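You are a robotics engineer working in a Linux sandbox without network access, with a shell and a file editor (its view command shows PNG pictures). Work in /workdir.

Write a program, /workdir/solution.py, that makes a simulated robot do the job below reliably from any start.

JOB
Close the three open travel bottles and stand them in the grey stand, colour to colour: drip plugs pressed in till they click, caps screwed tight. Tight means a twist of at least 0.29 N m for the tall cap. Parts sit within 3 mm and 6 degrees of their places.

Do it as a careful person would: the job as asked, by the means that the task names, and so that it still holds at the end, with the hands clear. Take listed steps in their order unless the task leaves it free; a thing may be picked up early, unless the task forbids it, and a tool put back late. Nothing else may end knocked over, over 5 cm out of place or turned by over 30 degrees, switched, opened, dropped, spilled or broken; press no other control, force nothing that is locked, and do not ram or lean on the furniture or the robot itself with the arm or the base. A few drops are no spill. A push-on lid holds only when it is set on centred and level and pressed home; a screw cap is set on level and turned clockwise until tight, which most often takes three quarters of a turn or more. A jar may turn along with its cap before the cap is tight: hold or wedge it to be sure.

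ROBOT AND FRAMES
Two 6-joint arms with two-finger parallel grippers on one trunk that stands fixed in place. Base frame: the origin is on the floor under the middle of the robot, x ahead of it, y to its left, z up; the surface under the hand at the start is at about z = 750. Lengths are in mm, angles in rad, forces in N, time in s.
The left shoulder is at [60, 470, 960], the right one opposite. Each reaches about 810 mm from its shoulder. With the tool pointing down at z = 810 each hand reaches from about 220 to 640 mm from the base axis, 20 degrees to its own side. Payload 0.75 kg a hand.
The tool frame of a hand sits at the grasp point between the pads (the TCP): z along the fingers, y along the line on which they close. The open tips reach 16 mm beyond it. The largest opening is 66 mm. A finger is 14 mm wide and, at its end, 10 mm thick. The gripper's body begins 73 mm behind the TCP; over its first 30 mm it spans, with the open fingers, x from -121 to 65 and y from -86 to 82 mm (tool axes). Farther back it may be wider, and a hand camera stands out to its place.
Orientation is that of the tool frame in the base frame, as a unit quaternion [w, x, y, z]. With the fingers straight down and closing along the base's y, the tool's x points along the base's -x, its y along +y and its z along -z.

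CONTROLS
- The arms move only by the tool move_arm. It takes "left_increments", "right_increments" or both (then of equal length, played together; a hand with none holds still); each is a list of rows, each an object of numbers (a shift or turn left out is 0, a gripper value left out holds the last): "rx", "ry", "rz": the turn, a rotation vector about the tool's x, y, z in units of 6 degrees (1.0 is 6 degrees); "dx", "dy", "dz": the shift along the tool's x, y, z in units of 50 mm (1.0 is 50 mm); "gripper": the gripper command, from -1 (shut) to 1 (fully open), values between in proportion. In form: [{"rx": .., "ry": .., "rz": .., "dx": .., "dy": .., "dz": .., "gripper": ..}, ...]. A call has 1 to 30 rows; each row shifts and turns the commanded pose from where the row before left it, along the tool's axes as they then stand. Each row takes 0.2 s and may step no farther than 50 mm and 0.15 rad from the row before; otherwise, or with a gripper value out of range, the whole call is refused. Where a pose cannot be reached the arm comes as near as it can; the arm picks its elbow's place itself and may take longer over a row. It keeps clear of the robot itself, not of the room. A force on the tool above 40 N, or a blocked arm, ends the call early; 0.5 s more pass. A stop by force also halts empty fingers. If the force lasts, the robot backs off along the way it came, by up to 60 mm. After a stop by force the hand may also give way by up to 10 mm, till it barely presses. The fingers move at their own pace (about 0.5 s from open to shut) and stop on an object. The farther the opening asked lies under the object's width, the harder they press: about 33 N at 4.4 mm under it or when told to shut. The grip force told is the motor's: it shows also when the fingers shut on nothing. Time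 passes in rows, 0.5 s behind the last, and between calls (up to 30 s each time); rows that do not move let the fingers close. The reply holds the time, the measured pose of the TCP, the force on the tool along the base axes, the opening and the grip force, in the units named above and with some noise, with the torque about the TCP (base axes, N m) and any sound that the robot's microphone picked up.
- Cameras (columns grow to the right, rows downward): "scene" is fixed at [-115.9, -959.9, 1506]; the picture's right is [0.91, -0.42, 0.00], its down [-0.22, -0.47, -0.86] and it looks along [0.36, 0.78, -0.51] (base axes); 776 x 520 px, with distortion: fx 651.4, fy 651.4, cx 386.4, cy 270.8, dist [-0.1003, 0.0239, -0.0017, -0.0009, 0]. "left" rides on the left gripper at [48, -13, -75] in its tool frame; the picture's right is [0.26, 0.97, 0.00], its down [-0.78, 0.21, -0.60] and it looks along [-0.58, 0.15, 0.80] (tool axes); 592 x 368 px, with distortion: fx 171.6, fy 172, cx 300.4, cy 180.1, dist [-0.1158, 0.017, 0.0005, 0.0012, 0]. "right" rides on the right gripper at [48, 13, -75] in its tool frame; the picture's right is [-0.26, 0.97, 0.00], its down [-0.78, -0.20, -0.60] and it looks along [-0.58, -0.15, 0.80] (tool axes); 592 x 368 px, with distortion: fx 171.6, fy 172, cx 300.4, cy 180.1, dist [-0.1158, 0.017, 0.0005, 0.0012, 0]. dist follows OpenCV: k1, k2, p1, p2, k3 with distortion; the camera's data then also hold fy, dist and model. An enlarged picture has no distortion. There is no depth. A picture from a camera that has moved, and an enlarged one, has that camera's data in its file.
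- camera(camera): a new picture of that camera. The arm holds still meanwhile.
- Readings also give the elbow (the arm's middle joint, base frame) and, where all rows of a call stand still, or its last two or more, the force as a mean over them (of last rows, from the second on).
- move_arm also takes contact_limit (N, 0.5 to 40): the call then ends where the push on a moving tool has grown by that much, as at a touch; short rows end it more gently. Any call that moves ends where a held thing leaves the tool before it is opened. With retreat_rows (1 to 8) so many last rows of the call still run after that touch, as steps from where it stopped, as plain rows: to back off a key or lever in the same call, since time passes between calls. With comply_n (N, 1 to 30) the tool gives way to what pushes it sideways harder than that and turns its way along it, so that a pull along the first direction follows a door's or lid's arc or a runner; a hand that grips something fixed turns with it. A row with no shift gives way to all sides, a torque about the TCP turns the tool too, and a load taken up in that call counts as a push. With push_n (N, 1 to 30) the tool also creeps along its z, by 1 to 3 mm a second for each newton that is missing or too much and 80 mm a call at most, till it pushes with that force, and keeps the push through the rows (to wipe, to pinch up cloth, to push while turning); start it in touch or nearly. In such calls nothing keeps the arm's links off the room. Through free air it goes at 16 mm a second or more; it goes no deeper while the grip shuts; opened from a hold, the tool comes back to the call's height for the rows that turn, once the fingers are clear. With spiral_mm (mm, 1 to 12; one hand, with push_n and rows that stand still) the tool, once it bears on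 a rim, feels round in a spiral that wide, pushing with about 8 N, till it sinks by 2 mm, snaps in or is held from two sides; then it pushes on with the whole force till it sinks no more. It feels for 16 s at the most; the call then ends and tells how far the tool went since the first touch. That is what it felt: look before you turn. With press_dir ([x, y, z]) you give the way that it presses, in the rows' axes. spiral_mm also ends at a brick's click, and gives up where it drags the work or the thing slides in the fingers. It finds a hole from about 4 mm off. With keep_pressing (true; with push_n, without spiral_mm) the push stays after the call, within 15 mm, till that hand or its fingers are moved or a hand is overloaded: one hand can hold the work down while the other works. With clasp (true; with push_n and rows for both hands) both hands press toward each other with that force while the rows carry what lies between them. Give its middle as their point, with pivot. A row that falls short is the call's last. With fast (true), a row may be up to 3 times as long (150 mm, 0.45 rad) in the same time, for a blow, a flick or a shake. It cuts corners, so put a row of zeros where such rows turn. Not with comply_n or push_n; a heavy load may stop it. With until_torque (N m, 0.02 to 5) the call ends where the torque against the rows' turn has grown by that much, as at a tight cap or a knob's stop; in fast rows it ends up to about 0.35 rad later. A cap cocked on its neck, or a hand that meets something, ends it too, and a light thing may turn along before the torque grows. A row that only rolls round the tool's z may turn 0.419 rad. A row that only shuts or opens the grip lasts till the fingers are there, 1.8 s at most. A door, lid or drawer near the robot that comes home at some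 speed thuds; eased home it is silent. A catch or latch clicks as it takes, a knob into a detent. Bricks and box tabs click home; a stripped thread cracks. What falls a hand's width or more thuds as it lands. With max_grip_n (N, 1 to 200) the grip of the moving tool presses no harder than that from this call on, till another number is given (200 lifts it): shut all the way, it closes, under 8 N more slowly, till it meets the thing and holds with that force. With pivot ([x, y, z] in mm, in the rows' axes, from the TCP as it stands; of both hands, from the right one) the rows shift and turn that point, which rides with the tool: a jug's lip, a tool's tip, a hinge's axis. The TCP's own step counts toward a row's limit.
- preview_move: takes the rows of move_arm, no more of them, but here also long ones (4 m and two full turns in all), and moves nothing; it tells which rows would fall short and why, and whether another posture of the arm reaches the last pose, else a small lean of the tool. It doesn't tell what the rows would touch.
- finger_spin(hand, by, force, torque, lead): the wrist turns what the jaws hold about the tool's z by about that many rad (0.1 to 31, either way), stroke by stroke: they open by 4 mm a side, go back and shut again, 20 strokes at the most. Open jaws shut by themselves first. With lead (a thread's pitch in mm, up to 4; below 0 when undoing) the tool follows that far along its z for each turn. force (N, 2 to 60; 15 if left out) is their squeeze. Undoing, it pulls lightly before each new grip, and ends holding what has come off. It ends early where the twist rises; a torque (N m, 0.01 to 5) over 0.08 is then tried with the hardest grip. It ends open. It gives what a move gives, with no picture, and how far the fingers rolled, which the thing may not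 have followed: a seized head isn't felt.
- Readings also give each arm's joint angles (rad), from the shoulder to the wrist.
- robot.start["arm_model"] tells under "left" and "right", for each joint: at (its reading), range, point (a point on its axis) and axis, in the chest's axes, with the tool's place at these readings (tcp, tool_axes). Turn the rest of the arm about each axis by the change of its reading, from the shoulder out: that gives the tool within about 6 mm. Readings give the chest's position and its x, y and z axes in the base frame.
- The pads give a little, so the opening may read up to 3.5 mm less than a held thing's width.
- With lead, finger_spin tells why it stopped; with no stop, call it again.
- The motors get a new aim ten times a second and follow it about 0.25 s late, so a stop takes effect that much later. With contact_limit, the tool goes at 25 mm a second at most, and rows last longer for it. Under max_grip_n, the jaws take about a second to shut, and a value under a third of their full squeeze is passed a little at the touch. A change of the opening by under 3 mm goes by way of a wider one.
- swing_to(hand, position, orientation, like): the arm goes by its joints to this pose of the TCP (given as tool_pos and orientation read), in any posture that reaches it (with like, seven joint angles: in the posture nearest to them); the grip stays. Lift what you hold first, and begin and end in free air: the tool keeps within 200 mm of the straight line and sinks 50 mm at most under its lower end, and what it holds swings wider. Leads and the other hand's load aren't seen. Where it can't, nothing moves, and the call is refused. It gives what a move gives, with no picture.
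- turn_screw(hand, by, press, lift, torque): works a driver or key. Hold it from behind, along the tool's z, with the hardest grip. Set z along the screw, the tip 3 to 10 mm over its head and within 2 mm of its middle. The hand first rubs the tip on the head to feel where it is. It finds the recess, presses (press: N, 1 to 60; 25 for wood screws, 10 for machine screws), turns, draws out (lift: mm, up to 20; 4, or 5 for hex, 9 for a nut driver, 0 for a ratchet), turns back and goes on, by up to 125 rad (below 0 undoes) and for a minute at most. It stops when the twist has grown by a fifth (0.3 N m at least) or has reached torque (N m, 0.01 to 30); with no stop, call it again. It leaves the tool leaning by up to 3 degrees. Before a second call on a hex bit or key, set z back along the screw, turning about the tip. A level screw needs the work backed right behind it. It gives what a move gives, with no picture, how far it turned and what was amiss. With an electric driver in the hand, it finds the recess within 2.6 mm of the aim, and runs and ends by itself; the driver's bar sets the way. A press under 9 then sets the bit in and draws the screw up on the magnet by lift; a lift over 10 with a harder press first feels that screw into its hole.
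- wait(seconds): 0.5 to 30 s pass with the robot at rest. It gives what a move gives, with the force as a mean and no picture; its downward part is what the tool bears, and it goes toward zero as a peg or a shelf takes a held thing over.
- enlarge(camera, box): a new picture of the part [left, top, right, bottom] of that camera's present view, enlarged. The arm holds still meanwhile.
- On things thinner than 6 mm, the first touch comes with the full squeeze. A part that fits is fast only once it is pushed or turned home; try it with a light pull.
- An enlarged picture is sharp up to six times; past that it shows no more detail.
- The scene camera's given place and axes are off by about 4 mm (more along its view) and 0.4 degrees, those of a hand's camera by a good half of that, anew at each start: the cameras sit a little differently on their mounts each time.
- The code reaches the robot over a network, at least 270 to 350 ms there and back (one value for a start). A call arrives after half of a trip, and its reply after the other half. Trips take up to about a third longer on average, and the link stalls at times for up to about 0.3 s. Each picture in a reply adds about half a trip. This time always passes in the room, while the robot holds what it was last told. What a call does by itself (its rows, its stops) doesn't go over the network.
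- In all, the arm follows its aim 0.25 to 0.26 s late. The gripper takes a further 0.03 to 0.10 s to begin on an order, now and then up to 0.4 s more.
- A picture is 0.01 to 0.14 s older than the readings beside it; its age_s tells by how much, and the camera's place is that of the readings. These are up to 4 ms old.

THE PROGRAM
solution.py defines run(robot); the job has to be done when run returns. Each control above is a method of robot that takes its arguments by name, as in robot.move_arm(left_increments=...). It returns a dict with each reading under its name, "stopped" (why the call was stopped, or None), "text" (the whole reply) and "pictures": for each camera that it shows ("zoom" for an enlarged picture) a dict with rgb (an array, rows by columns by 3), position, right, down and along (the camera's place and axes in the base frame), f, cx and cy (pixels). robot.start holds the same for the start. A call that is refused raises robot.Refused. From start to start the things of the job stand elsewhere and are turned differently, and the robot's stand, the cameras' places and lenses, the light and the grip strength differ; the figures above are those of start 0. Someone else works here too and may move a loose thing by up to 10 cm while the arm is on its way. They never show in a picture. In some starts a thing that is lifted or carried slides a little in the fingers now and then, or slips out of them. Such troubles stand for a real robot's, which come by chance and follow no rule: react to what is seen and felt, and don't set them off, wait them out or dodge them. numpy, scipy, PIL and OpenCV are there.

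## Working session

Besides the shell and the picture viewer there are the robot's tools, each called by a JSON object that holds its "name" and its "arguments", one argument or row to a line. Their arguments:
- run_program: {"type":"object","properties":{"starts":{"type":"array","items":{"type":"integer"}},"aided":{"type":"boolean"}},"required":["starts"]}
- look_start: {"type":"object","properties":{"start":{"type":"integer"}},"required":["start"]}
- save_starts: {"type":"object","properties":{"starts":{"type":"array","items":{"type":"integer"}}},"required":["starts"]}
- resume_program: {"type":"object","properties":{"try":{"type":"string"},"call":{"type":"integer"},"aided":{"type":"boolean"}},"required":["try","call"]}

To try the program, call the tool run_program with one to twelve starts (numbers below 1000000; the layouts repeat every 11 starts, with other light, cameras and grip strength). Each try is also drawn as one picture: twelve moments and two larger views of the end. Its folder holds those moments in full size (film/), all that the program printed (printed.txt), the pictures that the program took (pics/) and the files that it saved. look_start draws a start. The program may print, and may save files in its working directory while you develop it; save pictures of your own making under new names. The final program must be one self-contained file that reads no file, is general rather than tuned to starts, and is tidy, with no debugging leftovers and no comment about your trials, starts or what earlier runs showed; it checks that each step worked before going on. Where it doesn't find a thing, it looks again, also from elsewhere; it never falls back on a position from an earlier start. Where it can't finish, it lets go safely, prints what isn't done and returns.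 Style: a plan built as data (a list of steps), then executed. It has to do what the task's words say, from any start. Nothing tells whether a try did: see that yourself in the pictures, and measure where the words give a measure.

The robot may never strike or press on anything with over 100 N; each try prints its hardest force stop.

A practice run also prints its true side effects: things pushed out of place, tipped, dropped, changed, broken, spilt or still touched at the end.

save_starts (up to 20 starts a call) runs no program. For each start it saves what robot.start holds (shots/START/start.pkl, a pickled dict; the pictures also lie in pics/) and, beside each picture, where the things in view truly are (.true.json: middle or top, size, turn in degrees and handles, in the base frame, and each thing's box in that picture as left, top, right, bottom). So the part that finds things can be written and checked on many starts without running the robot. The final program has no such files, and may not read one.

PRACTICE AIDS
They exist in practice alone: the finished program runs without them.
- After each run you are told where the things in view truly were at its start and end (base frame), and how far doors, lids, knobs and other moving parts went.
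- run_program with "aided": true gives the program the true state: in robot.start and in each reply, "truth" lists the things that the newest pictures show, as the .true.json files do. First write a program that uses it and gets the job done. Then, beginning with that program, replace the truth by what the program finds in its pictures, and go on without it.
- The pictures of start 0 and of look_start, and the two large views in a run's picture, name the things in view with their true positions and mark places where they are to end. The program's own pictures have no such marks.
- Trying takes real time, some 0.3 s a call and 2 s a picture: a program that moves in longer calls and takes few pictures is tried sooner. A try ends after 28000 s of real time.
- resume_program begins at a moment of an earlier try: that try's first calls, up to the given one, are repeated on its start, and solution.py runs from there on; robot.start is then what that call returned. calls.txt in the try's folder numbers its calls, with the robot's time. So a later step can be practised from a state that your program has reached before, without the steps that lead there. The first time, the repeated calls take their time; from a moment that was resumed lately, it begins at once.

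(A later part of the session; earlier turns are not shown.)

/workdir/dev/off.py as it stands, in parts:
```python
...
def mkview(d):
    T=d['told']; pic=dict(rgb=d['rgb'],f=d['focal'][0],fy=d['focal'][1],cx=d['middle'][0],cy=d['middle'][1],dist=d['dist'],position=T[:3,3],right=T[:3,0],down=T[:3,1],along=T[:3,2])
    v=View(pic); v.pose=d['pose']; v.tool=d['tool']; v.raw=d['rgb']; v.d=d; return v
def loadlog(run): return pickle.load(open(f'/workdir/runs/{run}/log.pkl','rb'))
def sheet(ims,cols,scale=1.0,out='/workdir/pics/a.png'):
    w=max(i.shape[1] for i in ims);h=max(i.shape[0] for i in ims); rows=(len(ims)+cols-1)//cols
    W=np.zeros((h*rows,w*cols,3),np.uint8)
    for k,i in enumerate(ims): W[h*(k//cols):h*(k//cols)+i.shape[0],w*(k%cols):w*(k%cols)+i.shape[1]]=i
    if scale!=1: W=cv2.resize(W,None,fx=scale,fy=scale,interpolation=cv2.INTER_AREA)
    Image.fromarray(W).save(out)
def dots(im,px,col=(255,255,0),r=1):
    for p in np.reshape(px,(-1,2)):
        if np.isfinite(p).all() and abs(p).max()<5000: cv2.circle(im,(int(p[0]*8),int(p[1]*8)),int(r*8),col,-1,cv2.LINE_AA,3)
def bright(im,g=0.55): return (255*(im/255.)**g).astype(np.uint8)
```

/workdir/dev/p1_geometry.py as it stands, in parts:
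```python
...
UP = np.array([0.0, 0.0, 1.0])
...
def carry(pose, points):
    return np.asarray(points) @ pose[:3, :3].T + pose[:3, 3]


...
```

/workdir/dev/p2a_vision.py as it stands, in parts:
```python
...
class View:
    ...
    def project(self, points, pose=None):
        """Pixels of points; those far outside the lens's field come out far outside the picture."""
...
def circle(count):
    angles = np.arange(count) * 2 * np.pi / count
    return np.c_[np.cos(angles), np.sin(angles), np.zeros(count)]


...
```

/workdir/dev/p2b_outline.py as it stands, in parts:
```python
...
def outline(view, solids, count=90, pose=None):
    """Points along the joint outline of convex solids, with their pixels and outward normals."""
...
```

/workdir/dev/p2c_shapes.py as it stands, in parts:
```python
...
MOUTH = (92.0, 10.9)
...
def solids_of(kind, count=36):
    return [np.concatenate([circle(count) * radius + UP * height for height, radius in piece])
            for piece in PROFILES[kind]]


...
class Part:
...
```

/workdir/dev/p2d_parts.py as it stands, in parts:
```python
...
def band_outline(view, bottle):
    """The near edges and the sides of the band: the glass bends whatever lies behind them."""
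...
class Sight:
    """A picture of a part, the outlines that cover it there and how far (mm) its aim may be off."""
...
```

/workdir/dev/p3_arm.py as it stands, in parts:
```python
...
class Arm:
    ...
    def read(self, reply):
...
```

```bash
cd /workdir; cut -c1-170 runs/010_start0/printed.txt | head -24; cut -c1-190 runs/010_start7/printed.txt | head -8; cd dev; cat >> off.py <<'E'
def unpack(d):
    d=dict(d); d['rgb']=cv2.imdecode(d['jpg'],1); return mkview(d)
def unpacks(ss): return [Sight(unpack(s['view']),s['covers'],s['drift']) for s in ss]
def draw(view,part,im=None,col=(255,255,0)):
    im=bright(view.raw,.75).copy() if im is None else im
    px=band_outline(view,part)[1] if part.kind=='bottle' else outline(view,[carry(part.pose,s) for s in solids_of(part.kind)])[1]
    if part.kind=='bottle': dots(im,view.project(carry(part.pose,circle(24)*MOUTH[1]+UP*MOUTH[0])),(255,0,0))
    dots(im,px,col); return im
def fitsize(im,w=592): return cv2.resize(im,(w,int(im.shape[0]*w/im.shape[1])),interpolation=cv2.INTER_AREA)
E
python3 - <<'E'
exec(open('off.py').read())
L=loadlog('010_start0')
o=[d for d in L if d['tag']=='overview'][0]; ims=[fitsize(bright(s.view.raw,.75)) for s in unpacks(o['sights'])]
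for d in [d for d in L if d['tag']=='rec' and d['colour']=='green' and d['kind']=='bottle'][:2]:
    ims+=[fitsize(draw(s.view,Part(d['kind'],d['colour'],d['pose']))) for s in unpacks(d['sights'])]
sheet(ims,3,0.85)
E
```

```text
stand Stand(centre=array([349.3,  -4.6, 782. ]), heading=np.float64(1.5734325516108745))
left t 67.5 n 10 zero [  0.5   5.3 -11.2 -18.9  25.8  27. ] base [ 3.   5.4 -2.  -3.9  3.7 -3.1] mount [-1.1 -0.2  2. ] err [0.3 0.2 0.2 0.3 0.3 0.3 0.2 0.3 0.9 0.4]
right t 136.8 n 10 zero [ 0.5  2.5 -2.  -0.7 -0.5  1.4] base [ 2.9  5.6 -1.3 -2.7 -1.5  2.9] mount [-0.5  0.9  0.1] err [0.8 0.2 0.3 0.3 0.4 0.2 0.4 0.6 0.3 0.3]
  rec [ 655.6 -124.8  804. ] 0.10 n=3 the blue bottle at [ 662.7 -124.5  799.2] tilt 18 az -156 | err [ 102.1 -100.7    3.2] tilt 0 yaw 63 0.3s
  rec [ 403.7 -179.5  765. ] 0.81 n=3 the blue plug at [ 406.8 -181.2  766. ] tilt 6 az 17 | err [ 1.1 -0.7 -2. ] tilt 6 yaw 160 1.4s
  rec [ 652.7 -166.8  804. ] 0.12 n=3 the pink bottle at [ 658.7 -167.6  797.9] tilt 13 az -142 | err [ 198.  -356.8   -4.1] tilt 0 yaw 126 0.2s
  rec [447.8 180.6 804. ] 0.81 n=3 the pink bottle at [458.5 187.9 802.5] tilt 0 az 48 | err [-1.3 -0.7  0.5] tilt 0 yaw 126 0.3s
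  rec [ 436.6 -131.4  765. ] 0.97 n=3 the pink cap at [ 437.8 -131.   769.2] tilt 0 az -178 | err [ 2.2 -0.6 -2.8] tilt 0 yaw 139 1.1s
  rec [481.3  -8.3 765. ] 0.92 n=3 the pink plug at [483.   -7.7 764.9] tilt 1 az -164 | err [ 1.7  0.5 -2.1] tilt 0 yaw 162 1.1s
  rec [ 655.8 -202.8  804. ] 0.15 n=3 the green bottle at [ 663.9 -200.   798.7] tilt 16 az -148 | err [ 278.1 -383.2   -3.3] tilt 0 yaw 137 0.4s
  rec [369.8 174.4 804. ] 0.06 n=3 the green bottle at [367.7 174.7 802.6] tilt 7 az 125 | err [-17.1  -7.7   0.6] tilt 0 yaw 137 0.3s
  rec [649.4 -70.8 804. ] 0.20 n=3 the green bottle at [653.6 -69.  798.5] tilt 10 az -136 | err [ 268.2 -252.2   -3.5] tilt 0 yaw 137 0.3s
  rec [ 310.9 -239.7  804. ] 0.03 n=3 the green bottle at [ 311.7 -241.7  796.3] tilt 4 az 168 | err [ -74.1 -424.    -5.7] tilt 0 yaw 137 0.3s
  rec [ 319.9 -260.7  765. ] 0.95 n=3 the green cap at [ 321.3 -258.9  761.7] tilt 91 az 88 | err [ 1.4 -0.2 -2.3] tilt 90 yaw -2 1.4s
  rec [448.  105.6 765. ] 0.93 n=3 the green plug at [452.4 107.4 763.4] tilt 2 az -153 | err [ 2.4  1.8 -3.6] tilt 0 yaw -168 1.8s
  rec [ 655.6 -124.8  804. ] 0.32 n=3 the blue bottle at [ 664.3 -122.3  797.4] tilt 18 az -158 | err [103.7 -98.5   1.4] tilt 0 yaw 63 0.3s
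  rec [667.2  16.2 804. ] 0.16 n=3 the blue bottle at [672.   15.7 797.9] tilt 10 az -145 | err [111.8  39.5   1.9] tilt 0 yaw 63 0.4s
  rec [282.5 276.2 765. ] 0.82 n=3 the blue cap at [284.  279.5 765.2] tilt 4 az -47 | err [-0.5  1.3 -0.8] tilt 0 yaw -178 1.5s
  rec [346.   96.4 765. ] 0.12 n=3 the blue cap at [347.1  91.9 770.1] tilt 97 az 97 | err [  62.1 -186.5    4.1] tilt 0 yaw -178 1.8s
  rec [ 655.8 -202.8  804. ] 0.18 n=3 the green bottle at [ 663.6 -203.9  799.7] tilt 15 az -157 | err [ 277.9 -387.1   -2.3] tilt 0 yaw 137 0.4s
  rec [649.4 -70.8 804. ] 0.15 n=3 the green bottle at [654.5 -67.7 798.3] tilt 11 az -136 | err [ 269.1 -250.8   -3.7] tilt 0 yaw 137 0.3s
  rec [378.8 165.5 804. ] 0.29 n=3 the green bottle at [383.8 177.6 805.6] tilt 17 az -110 | err [-1.  -4.9  3.6] tilt 0 yaw 137 0.2s
  rec [372.8 186.4 804. ] 0.10 n=3 the green bottle at [373.9 187.7 799. ] tilt 2 az 95 | err [-10.9   5.3  -3. ] tilt 0 yaw 137 0.3s
  rec [396.6 225.5 765. ] 0.10 n=3 the green bottle at [398.2 222.  765.7] tilt 86 az 157 | err [ 13.5  39.5 -36.3] tilt 0 yaw 137 0.9s
stand Stand(centre=array([447.2, -59.9, 782. ]), heading=np.float64(1.5665197819035708))
left t 65.0 n 10 zero [  1.2  10.2  -4.5 -12.5   1.9   2.3] base [ 1.8  2.9 -0.4 -3.6 -3.7 -7.6] mount [-2.7  1.6  2.5] err [0.4 0.4 0.3 0.1 0.3 0.1 0.1 0.1 0.2 0.1]
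right t 136.0 n 10 zero [ -2.2   2.7  -0.   43.8  -9.9 -18.5] base [ -3.4   0.1   1.4   1.1   1.1 -13.5] mount [ 0.1 -0.4  1.3] err [0.2 0.3 0.3 0.2 0.3 0.2 0.3 0.3 0.1 0.1]
  rec [ 449.  -348.9  804. ] 0.25 n=3 the blue bottle at [ 458.3 -356.5  796.1] tilt 5 az 150 | err [-2.6  5.5  0.1] tilt 0 yaw 142 0.5s
  rec [ 569.6 -211.5  804. ] 0.08 n=3 the blue bottle at [ 569.3 -216.4  801.5] tilt 2 az -46 | err [107.7 146.1   5.5] tilt 0 yaw 142 0.4s
  rec [ 469.9 -370.   804. ] 0.83 n=3 the blue bottle at [ 460.9 -361.   796.5] tilt 0 az -43 | err [-0.1  1.   0.5] tilt 0 yaw 142 0.3s
  rec [333.6  17.5 765. ] 0.96 n=2 the blue plug at [332.1  16.  758.1] tilt 116 az -180 | err [ 0.5  0.5 -0.9] tilt 117 yaw -156 1.2s
  rec [ 581.6 -220.5  765. ] 0.85 n=3 the blue cap at [ 590.4 -221.1  769.2] tilt 1 az 135 | err [ 2.9 -1.6 -2.8] tilt 0 yaw 177 1.0s
```

View /workdir/pics/a.png

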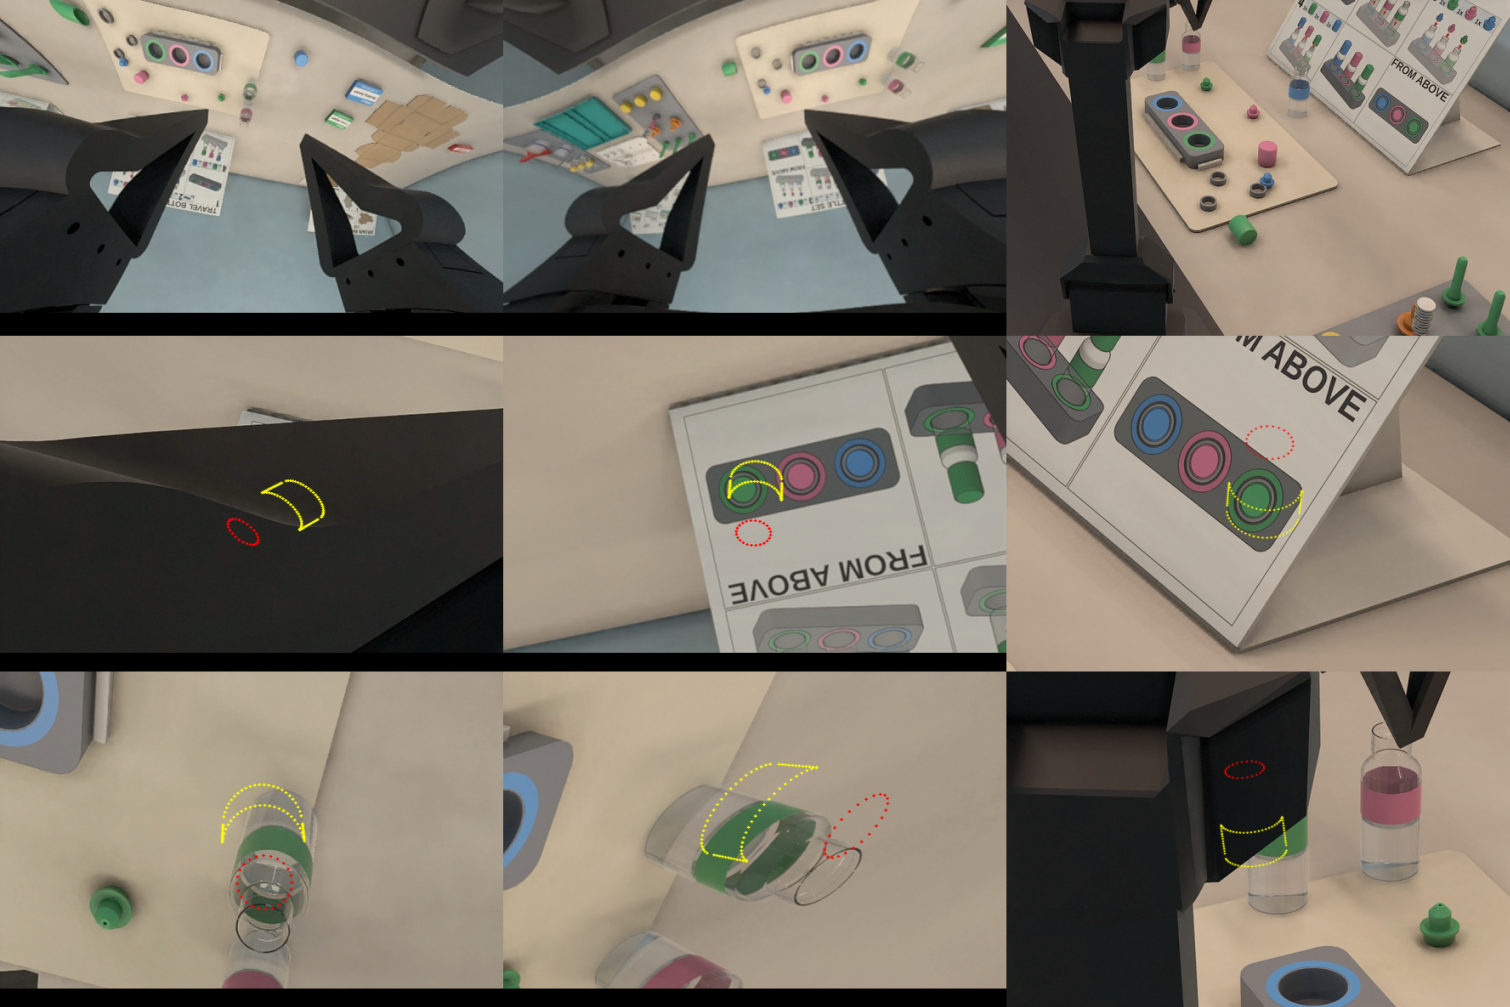

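```bash
cd /workdir/dev; wc -l *.py; cat build.sh; cat p1_geometry.py p2a_vision.py
```

```text
    15 a1.py
    10 a10.py
     6 a11.py
    29 a12.py
    29 a13.py
    23 a14.py
     3 a15.py
     8 a16.py
    24 a2.py
    17 a3.py
    24 a4.py
    15 a5.py
     5 a6.py
    10 a7.py
    21 a8.py
    36 a9.py
    38 b1.py
    70 base0.py
    20 e1.py
    14 e2.py
    27 e3.py
    27 kin0.py
    27 off.py
   190 p1_geometry.py
   214 p2a_vision.py
    73 p2b_outline.py
   161 p2c_shapes.py
   175 p2d_parts.py
   259 p3_arm.py
   124 p4_paths.py
   168 p5_eyes.py
     8 sh.py
    14 t1.py
    13 t2.py
    61 vis0.py
    16 x1.py
    49 x2.py
    63 x3.py
    10 x4.py
    80 x_common.py
    52 y_debug.py
  2228 total
#!/bin/bash
cd /workdir/dev; cat p[0-9]*.py "$@" > ../solution.py; python3 -m py_compile ../solution.py && wc -l ../solution.py
"""Close three travel bottles (drip plug, then screw cap) and stand them in their stand.

Lengths are in mm, angles in rad and poses are 4 x 4 matrices, unless a name says otherwise.
"""
import copy
import itertools
from dataclasses import dataclass, field, replace
from functools import lru_cache

import cv2
import numpy as np
from scipy.ndimage import map_coordinates
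from scipy.optimize import least_squares
from scipy.spatial import ConvexHull
from scipy.spatial.transform import Rotation

SIDES = ("left", "right")
COLOURS = ("blue", "pink", "green")
UP = np.array([0.0, 0.0, 1.0])
DEG = np.pi / 180

TABLE_Z = 750.0
BOARD_Z = 756.0
STAND_Z = 782.0
HOLE_OFFSET = {"blue": 60.0, "pink": 0.0, "green": -60.0}
RING_RADII = (19.0, 25.0)


class Setback(Exception):
    """A step did not work out; it may be tried again from what is seen then."""


# ---------------------------------------------------------------- geometry

def norm(vector):
    return float(np.linalg.norm(vector))


def unit(vectors):
    vectors = np.asarray(vectors, float)
    return vectors / np.maximum(np.linalg.norm(vectors, axis=-1, keepdims=True), 1e-9)


def rot(vector):
    return cv2.Rodrigues(np.asarray(vector, float))[0]


def rot_y(angle):
    c, s = np.cos(angle), np.sin(angle)
    return np.array([[c, 0, s], [0, 1, 0], [-s, 0, c]])


def rot_z(angle):
    c, s = np.cos(angle), np.sin(angle)
    return np.array([[c, -s, 0], [s, c, 0], [0, 0, 1]])


def turn_of(matrix):
    return Rotation.from_matrix(matrix[:3, :3]).as_rotvec()


def angle_between(a, b):
    return float(np.arctan2(norm(np.cross(a, b)), np.dot(a, b)))


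def turn_onto(a, b):
    """The smallest rotation that takes direction a to direction b."""
    return rot(unit(np.cross(a, b)) * angle_between(a, b))


def wrap(angle):
    return (angle + np.pi) % (2 * np.pi) - np.pi


def bearing(vector):
    return float(np.arctan2(vector[1], vector[0]))


def level(angle):
    return np.array([np.cos(angle), np.sin(angle), 0.0])


def across(axis):
    """Two unit vectors square to an axis and to each other."""
    first = unit(np.cross(axis, [1, 0, 0] if abs(axis[0]) < 0.8 else [0, 1, 0]))
    return first, np.cross(axis, first)


def frame(rotation, position):
    pose = np.eye(4)
    pose[:3, :3], pose[:3, 3] = rotation, position
    return pose


def inverse(pose):
    return frame(pose[:3, :3].T, -pose[:3, :3].T @ pose[:3, 3])


def carry(pose, points):
    return np.asarray(points) @ pose[:3, :3].T + pose[:3, 3]


def shifted(pose, shift):
    return frame(pose[:3, :3], pose[:3, 3] + shift)


def nudge(six):
    """A small pose change given as a shift and a rotation vector."""
    return frame(rot(six[3:]), six[:3])


def gap(pose, target):
    """Shift and rotation vector from one pose to another, in the axes they are given in."""
    return np.r_[target[:3, 3] - pose[:3, 3], turn_of(target[:3, :3] @ pose[:3, :3].T)]


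def blend(pose, target, share):
    step = gap(pose, target) * share
    return frame(rot(step[3:]) @ pose[:3, :3], pose[:3, 3] + step[:3])


def hand_axes(heading, lean=0.0, roll=0.0):
    """Tool axes with the fingers down, swung by `lean` toward `heading`, then rolled."""
    return rot_z(heading) @ rot_y(np.pi - lean) @ rot_z(roll)


# ---------------------------------------------------------------- kinematics

class Chain:
    """Closed-form kinematics of one arm, built from the robot's own description of it."""

    JOINTS = [0, 1, 3, 4, 5, 6]

    def __init__(self, model, chest):
        at = np.array(model["at"])[self.JOINTS]
        points = np.array(model["point"])[self.JOINTS]
        upper = points[2] - points[1]
        self.limits = np.array(model["range"])[self.JOINTS]
        self.sign = np.sign(model["axis"][0][2])
        self.upper = norm(upper)
        self.fore = norm(points[4] - points[2])
        self.hand = norm(model["tcp"] - points[4])
        self.kink = np.arccos(upper[2] / self.upper) - at[1]
        self.base = chest @ frame(np.eye(3), points[1])
        self.zero = np.zeros(6)
        self.twist = np.eye(3)
        axes = chest[:3, :3] @ np.array(model["tool_axes"]).T
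        self.twist = rot_z(turn_of(self.pose(at)[:3, :3].T @ axes)[2])

    @property
    def shoulder(self):
        return self.base[:3, 3]

    def links(self, joints):
        """The elbow, the wrist and the tool's pose."""
        q = joints + self.zero
        plane = self.base[:3, :3] @ rot_z(self.sign * q[0])
        elbow = self.shoulder + plane @ rot_y(q[1] + self.kink)[:, 2] * self.upper
        fore = plane @ rot_y(q[1] + q[2])
        wrist = elbow + fore[:, 2] * self.fore
        tool = fore @ rot_z(self.sign * q[3]) @ rot_y(q[4]) @ rot_z(self.sign * q[5]) @ self.twist
        return elbow, wrist, frame(tool, wrist + tool[:, 2] * self.hand)

    def pose(self, joints):
        return self.links(joints)[2]

    def jacobian(self, joints):
        here = self.pose(joints)
        return np.array([gap(here, self.pose(joints + step)) / 1e-4 for step in np.eye(6) * 1e-4]).T

    def solve(self, pose, least_bend=0.2):
        """Joints for a pose with the elbow up and the forearm unflipped, or None."""
        local = inverse(self.base) @ pose
        wrist = local[:3, 3] - local[:3, 2] * self.hand
        cosine = (wrist @ wrist - self.upper ** 2 - self.fore ** 2) / (2 * self.upper * self.fore)
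        if not -0.8 < cosine < np.cos(least_bend):
            return None
        bend = np.arccos(cosine)
        heading = bearing(wrist)
        lean = np.arctan2(np.hypot(*wrist[:2]), wrist[2]) - np.arctan2(
            self.fore * np.sin(bend), self.upper + self.fore * cosine)
        rest = (rot_z(heading) @ rot_y(lean + bend)).T @ local[:3, :3] @ self.twist.T
        swivel = (np.arctan2(rest[1, 2], rest[0, 2]) + np.pi / 2) % np.pi - np.pi / 2
        rest = rot_z(-swivel) @ rest
        pitch = np.arctan2(rest[0, 2], rest[2, 2])
        roll = np.arctan2(rest[1, 0], rest[1, 1])
        q = np.array([self.sign * heading, lean - self.kink, bend + self.kink,
                      self.sign * swivel, pitch, self.sign * roll]) - self.zero
        inside = (q > self.limits[:, 0] + 0.04) & (q < self.limits[:, 1] - 0.04)
        return q if inside.all() else None


# ---------------------------------------------------------------- pictures

TINT_WEIGHTS = {"blue": (-1.0, 0.0, 1.0), "pink": (1.0, -2.0, 1.0), "green": (-1.0, 2.0, -1.0)}
TINT_LEVEL = {"blue": 0.09, "pink": 0.09, "green": 0.15}


class View:
    """A picture with its lens, the camera pose that came with it and the corrected pose."""

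    def __init__(self, picture):
        self.rgb = cv2.GaussianBlur(np.asarray(picture["rgb"], np.float32), (0, 0), 0.7)
        self.size = np.array(self.rgb.shape[1::-1], float)
        self.focal = np.array([picture["f"], picture.get("fy", picture["f"])], float)
        self.middle = np.array([picture["cx"], picture["cy"]], float)
        self.dist = np.array(picture.get("dist", np.zeros(5)), float)
        axes = np.array([picture["right"], picture["down"], picture["along"]], float).T
        self.told = frame(Rotation.from_matrix(axes).as_matrix(), picture["position"])
        self.pose = self.told
        self.tool = None
        self.layers = {}

    @property
    def eye(self):
        return self.pose[:3, 3]

    def project(self, points, pose=None):
        """Pixels of points; those far outside the lens's field come out far outside the picture."""
        pose = self.pose if pose is None else pose
        local = (np.asarray(points) - pose[:3, 3]) @ pose[:3, :3]
        depth = np.maximum(local[..., 2], 1.0)
        x, y = local[..., 0] / depth, local[..., 1] / depth
        if self.dist.any():
            k1, k2, p1, p2, k3 = self.dist
            r2 = np.minimum(x * x + y * y, 7.0)
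            gain = 1 + r2 * (k1 + r2 * (k2 + r2 * k3))
            xy = np.clip(x * y, -4, 4)
            x, y = (x * gain + 2 * p1 * xy + p2 * (r2 + 2 * np.minimum(x * x, r2)),
                    y * gain + 2 * p2 * xy + p1 * (r2 + 2 * np.minimum(y * y, r2)))
        return np.stack([x, y], -1) * self.focal + self.middle

    def rays(self, pixels):
        plain = (np.asarray(pixels, float) - self.middle) / self.focal
        if self.dist.any():
            criteria = (cv2.TERM_CRITERIA_COUNT, 30, 0)
            plain = cv2.undistortPointsIter(plain.reshape(-1, 1, 2), np.eye(3), self.dist,
                                            None, None, criteria).reshape(plain.shape)
        return unit(np.concatenate([plain, np.ones_like(plain[..., :1])], -1) @ self.pose[:3, :3].T)

    def on_level(self, pixels, height):
        rays = self.rays(pixels)
        return self.eye + rays * ((height - self.eye[2]) / np.minimum(rays[..., 2:], -1e-3))

    def shows(self, pixels, margin=0.0):
        return ((pixels >= margin) & (pixels <= self.size - 1 - margin)).all(-1)

    def scale(self, point):
        """Pixels to the millimetre at a point."""
        sides = across(unit(point - self.eye))
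        return float(np.mean([norm(self.project(point + s) - self.project(point)) for s in sides]))

    def layer(self, name):
        """A colour's strength regardless of shade, or the brightness for the name "light"."""
        if name not in self.layers:
            total = self.rgb.sum(-1)
            self.layers[name] = (total / 3 if name == "light"
                                 else self.rgb @ np.float32(TINT_WEIGHTS[name]) / (total + 40))
        return self.layers[name]

    def mask(self, colour):
        return self.layer(colour) > TINT_LEVEL[colour]

    def sample(self, name, pixels, outside=np.nan):
        where = [pixels[..., 1], pixels[..., 0]]
        return map_coordinates(self.layer(name), where, order=1, cval=outside)

    def is_black(self, pixels):
        """Where the picture shows the robot's own black parts."""
        tint = np.max([self.sample(c, pixels, 0) / TINT_LEVEL[c] for c in COLOURS], 0)
        return (self.sample("light", pixels, 0) < 42) & (tint < 1)


def profiles(view, name, pixels, normals, span):
    steps = np.arange(-span - 1.5, span + 1.6, 0.5)
    return steps, view.sample(name, pixels[:, None] + steps[:, None] * normals[:, None])


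def peaks(steps, response):
    """The sub-pixel place and the height of each row's greatest value."""
    response = np.nan_to_num(response, nan=-1.0)
    rows = np.arange(len(response))
    best = np.clip(response.argmax(1), 1, response.shape[1] - 2)
    before, top, after = (response[rows, best + k] for k in (-1, 0, 1))
    fine = np.clip((before - after) / (2 * np.minimum(before - 2 * top + after, -1e-6)), -1, 1)
    return steps[best] + fine * 0.5, top


def colour_edges(view, colour, pixels, normals, span):
    """Where a colour ends along outward normals, and which of these edges are usable."""
    steps, values = profiles(view, colour, pixels, normals, span)
    offset, fall = peaks(steps[3:-3], values[:, :-6] - values[:, 6:])
    edges = pixels + normals * offset[:, None]
    inside = view.sample(colour, edges - 2 * normals, 0) > 0.8 * TINT_LEVEL[colour]
    return edges, (fall > 0.45 * TINT_LEVEL[colour]) & inside


def robust_fit(residuals, guess, sigma, width, rounds=4):
    """Gauss-Newton with Cauchy weights of that width and a prior about zero; also the curvature."""
    x = np.array(guess, float)
    steps = np.diag(np.minimum(sigma, 1.0) * 1e-3)
    for _ in range(rounds):
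        error = residuals(x)
        slope = np.array([(residuals(x + s) - error) / s.sum() for s in steps]).T
        weight = 1 / (1 + (error / width) ** 2) / (3 * width) ** 2
        curvature = slope.T @ (slope * weight[:, None])
        x -= np.linalg.solve(curvature + np.diag(sigma ** -2.0),
                             slope.T @ (weight * error) + x / sigma ** 2)
    return x, curvature


def circle(count):
    angles = np.arange(count) * 2 * np.pi / count
    return np.c_[np.cos(angles), np.sin(angles), np.zeros(count)]


def loop_normals(view, points, outward, pose=None):
    """Pixels of a closed loop of points, with the normals that point the outward way."""
    pixels = view.project(points, pose)
    tangent = np.roll(pixels, -1, 0) - np.roll(pixels, 1, 0)
    normals = unit(tangent[:, ::-1] * [1, -1])
    side = ((view.project(points + 0.1 * outward, pose) - pixels) * normals).sum(1)
    return pixels, normals * np.sign(side)[:, None]


# ---------------------------------------------------------------- the stand

@dataclass
class Stand:
    centre: np.ndarray
    heading: float

    def hole(self, colour):
        return self.centre + level(self.heading) * HOLE_OFFSET[colour]

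    def local(self, points):
        return (np.asarray(points) - self.centre) @ rot_z(self.heading)


def spot_stand(view, around, reach):
    """The best match for the three rings in a top view of the picture, and its score (0 to 1)."""
    cell = 2.5
    ticks = np.arange(-reach - 90, reach + 90, cell)
    ground = np.stack(np.meshgrid(around[0] + ticks, around[1] + ticks, [STAND_Z]), -1)[:, :, 0]
    pixels = view.project(ground).astype(np.float32)
    radius = np.hypot(*np.meshgrid(np.arange(-14, 15), np.arange(-14, 15))) * cell
    ring, blank = (radius > 18.5) & (radius < 25.5), (radius < 14) | ((radius > 29) & (radius < 35))
    kernel = np.float32(ring / ring.sum() - blank / blank.sum())
    match = {}
    for colour in COLOURS:
        top = cv2.remap(np.float32(view.mask(colour)), pixels, None, cv2.INTER_LINEAR)
        match[colour] = cv2.dilate(cv2.filter2D(top, -1, kernel), np.ones((3, 3)))
    best = (-1.0, None)
    for heading in np.arange(0, 360, 3) * DEG:
        total = 0
        for colour in COLOURS:
            shift = np.c_[np.eye(2), -level(heading)[:2] * HOLE_OFFSET[colour] / cell]
            total = total + cv2.warpAffine(match[colour], shift, match[colour].shape) / 3
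        total = cv2.GaussianBlur(total, (0, 0), 1)
        where = np.unravel_index(total.argmax(), total.shape)
        if total[where] > best[0]:
            best = (float(total[where]), Stand(ground[where].astype(float), heading))
    return best[1], best[0]


def fit_to_stand(view, stand, start, sigma):
    """Move the camera till the stand's rings lie on their picture.

    Returns the camera's pose, the curvature of the fit and the share of the rings that was seen.
    """
    ring = circle(60)
    pivot = frame(np.eye(3), stand.centre)

    def camera(x):
        return pivot @ nudge(x) @ inverse(pivot) @ start

    x, scale = np.zeros(6), view.scale(stand.centre)
    for slack in (5.0, 4.0, 2.5, 1.5, 1.0, 1.0):
        span = max(2.0, slack * scale)
        found = []
        for colour, (radius, way) in itertools.product(COLOURS, zip(RING_RADII, (-1, 1))):
            points = stand.hole(colour) + ring * radius
            pixels, normals = loop_normals(view, points, ring * way, camera(x))
            edges, usable = colour_edges(view, colour, pixels, normals, span)
            found.append(np.c_[points, edges, normals][usable])
        points, edges, normals = np.split(np.concatenate(found), [3, 5], 1)

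        def misfit(x):
            return ((view.project(points, camera(x)) - edges) * normals).sum(1)

        x, curvature = robust_fit(misfit, x, np.array(sigma), max(0.4, span / 8))
    return camera(x), curvature, (abs(misfit(x)) < max(0.8, 0.35 * scale)).sum() / (6 * len(ring))


def stand_as_seen(stand, seen):
    """The change of a camera's pose that makes a stand seen at one place lie at another."""
    return frame(rot_z(stand.heading), stand.centre) @ inverse(frame(rot_z(seen.heading), seen.centre))


def settle_stand(view, rough):
    """The stand's place on its level, fitted finely to one picture."""
    pose, _, _ = fit_to_stand(view, rough, view.pose, [20, 20, 0.01, 1e-4, 1e-4, 0.1])
    change = view.pose @ inverse(pose)
    return Stand(np.r_[carry(change, rough.centre)[:2], STAND_Z], rough.heading + turn_of(change)[2])
```

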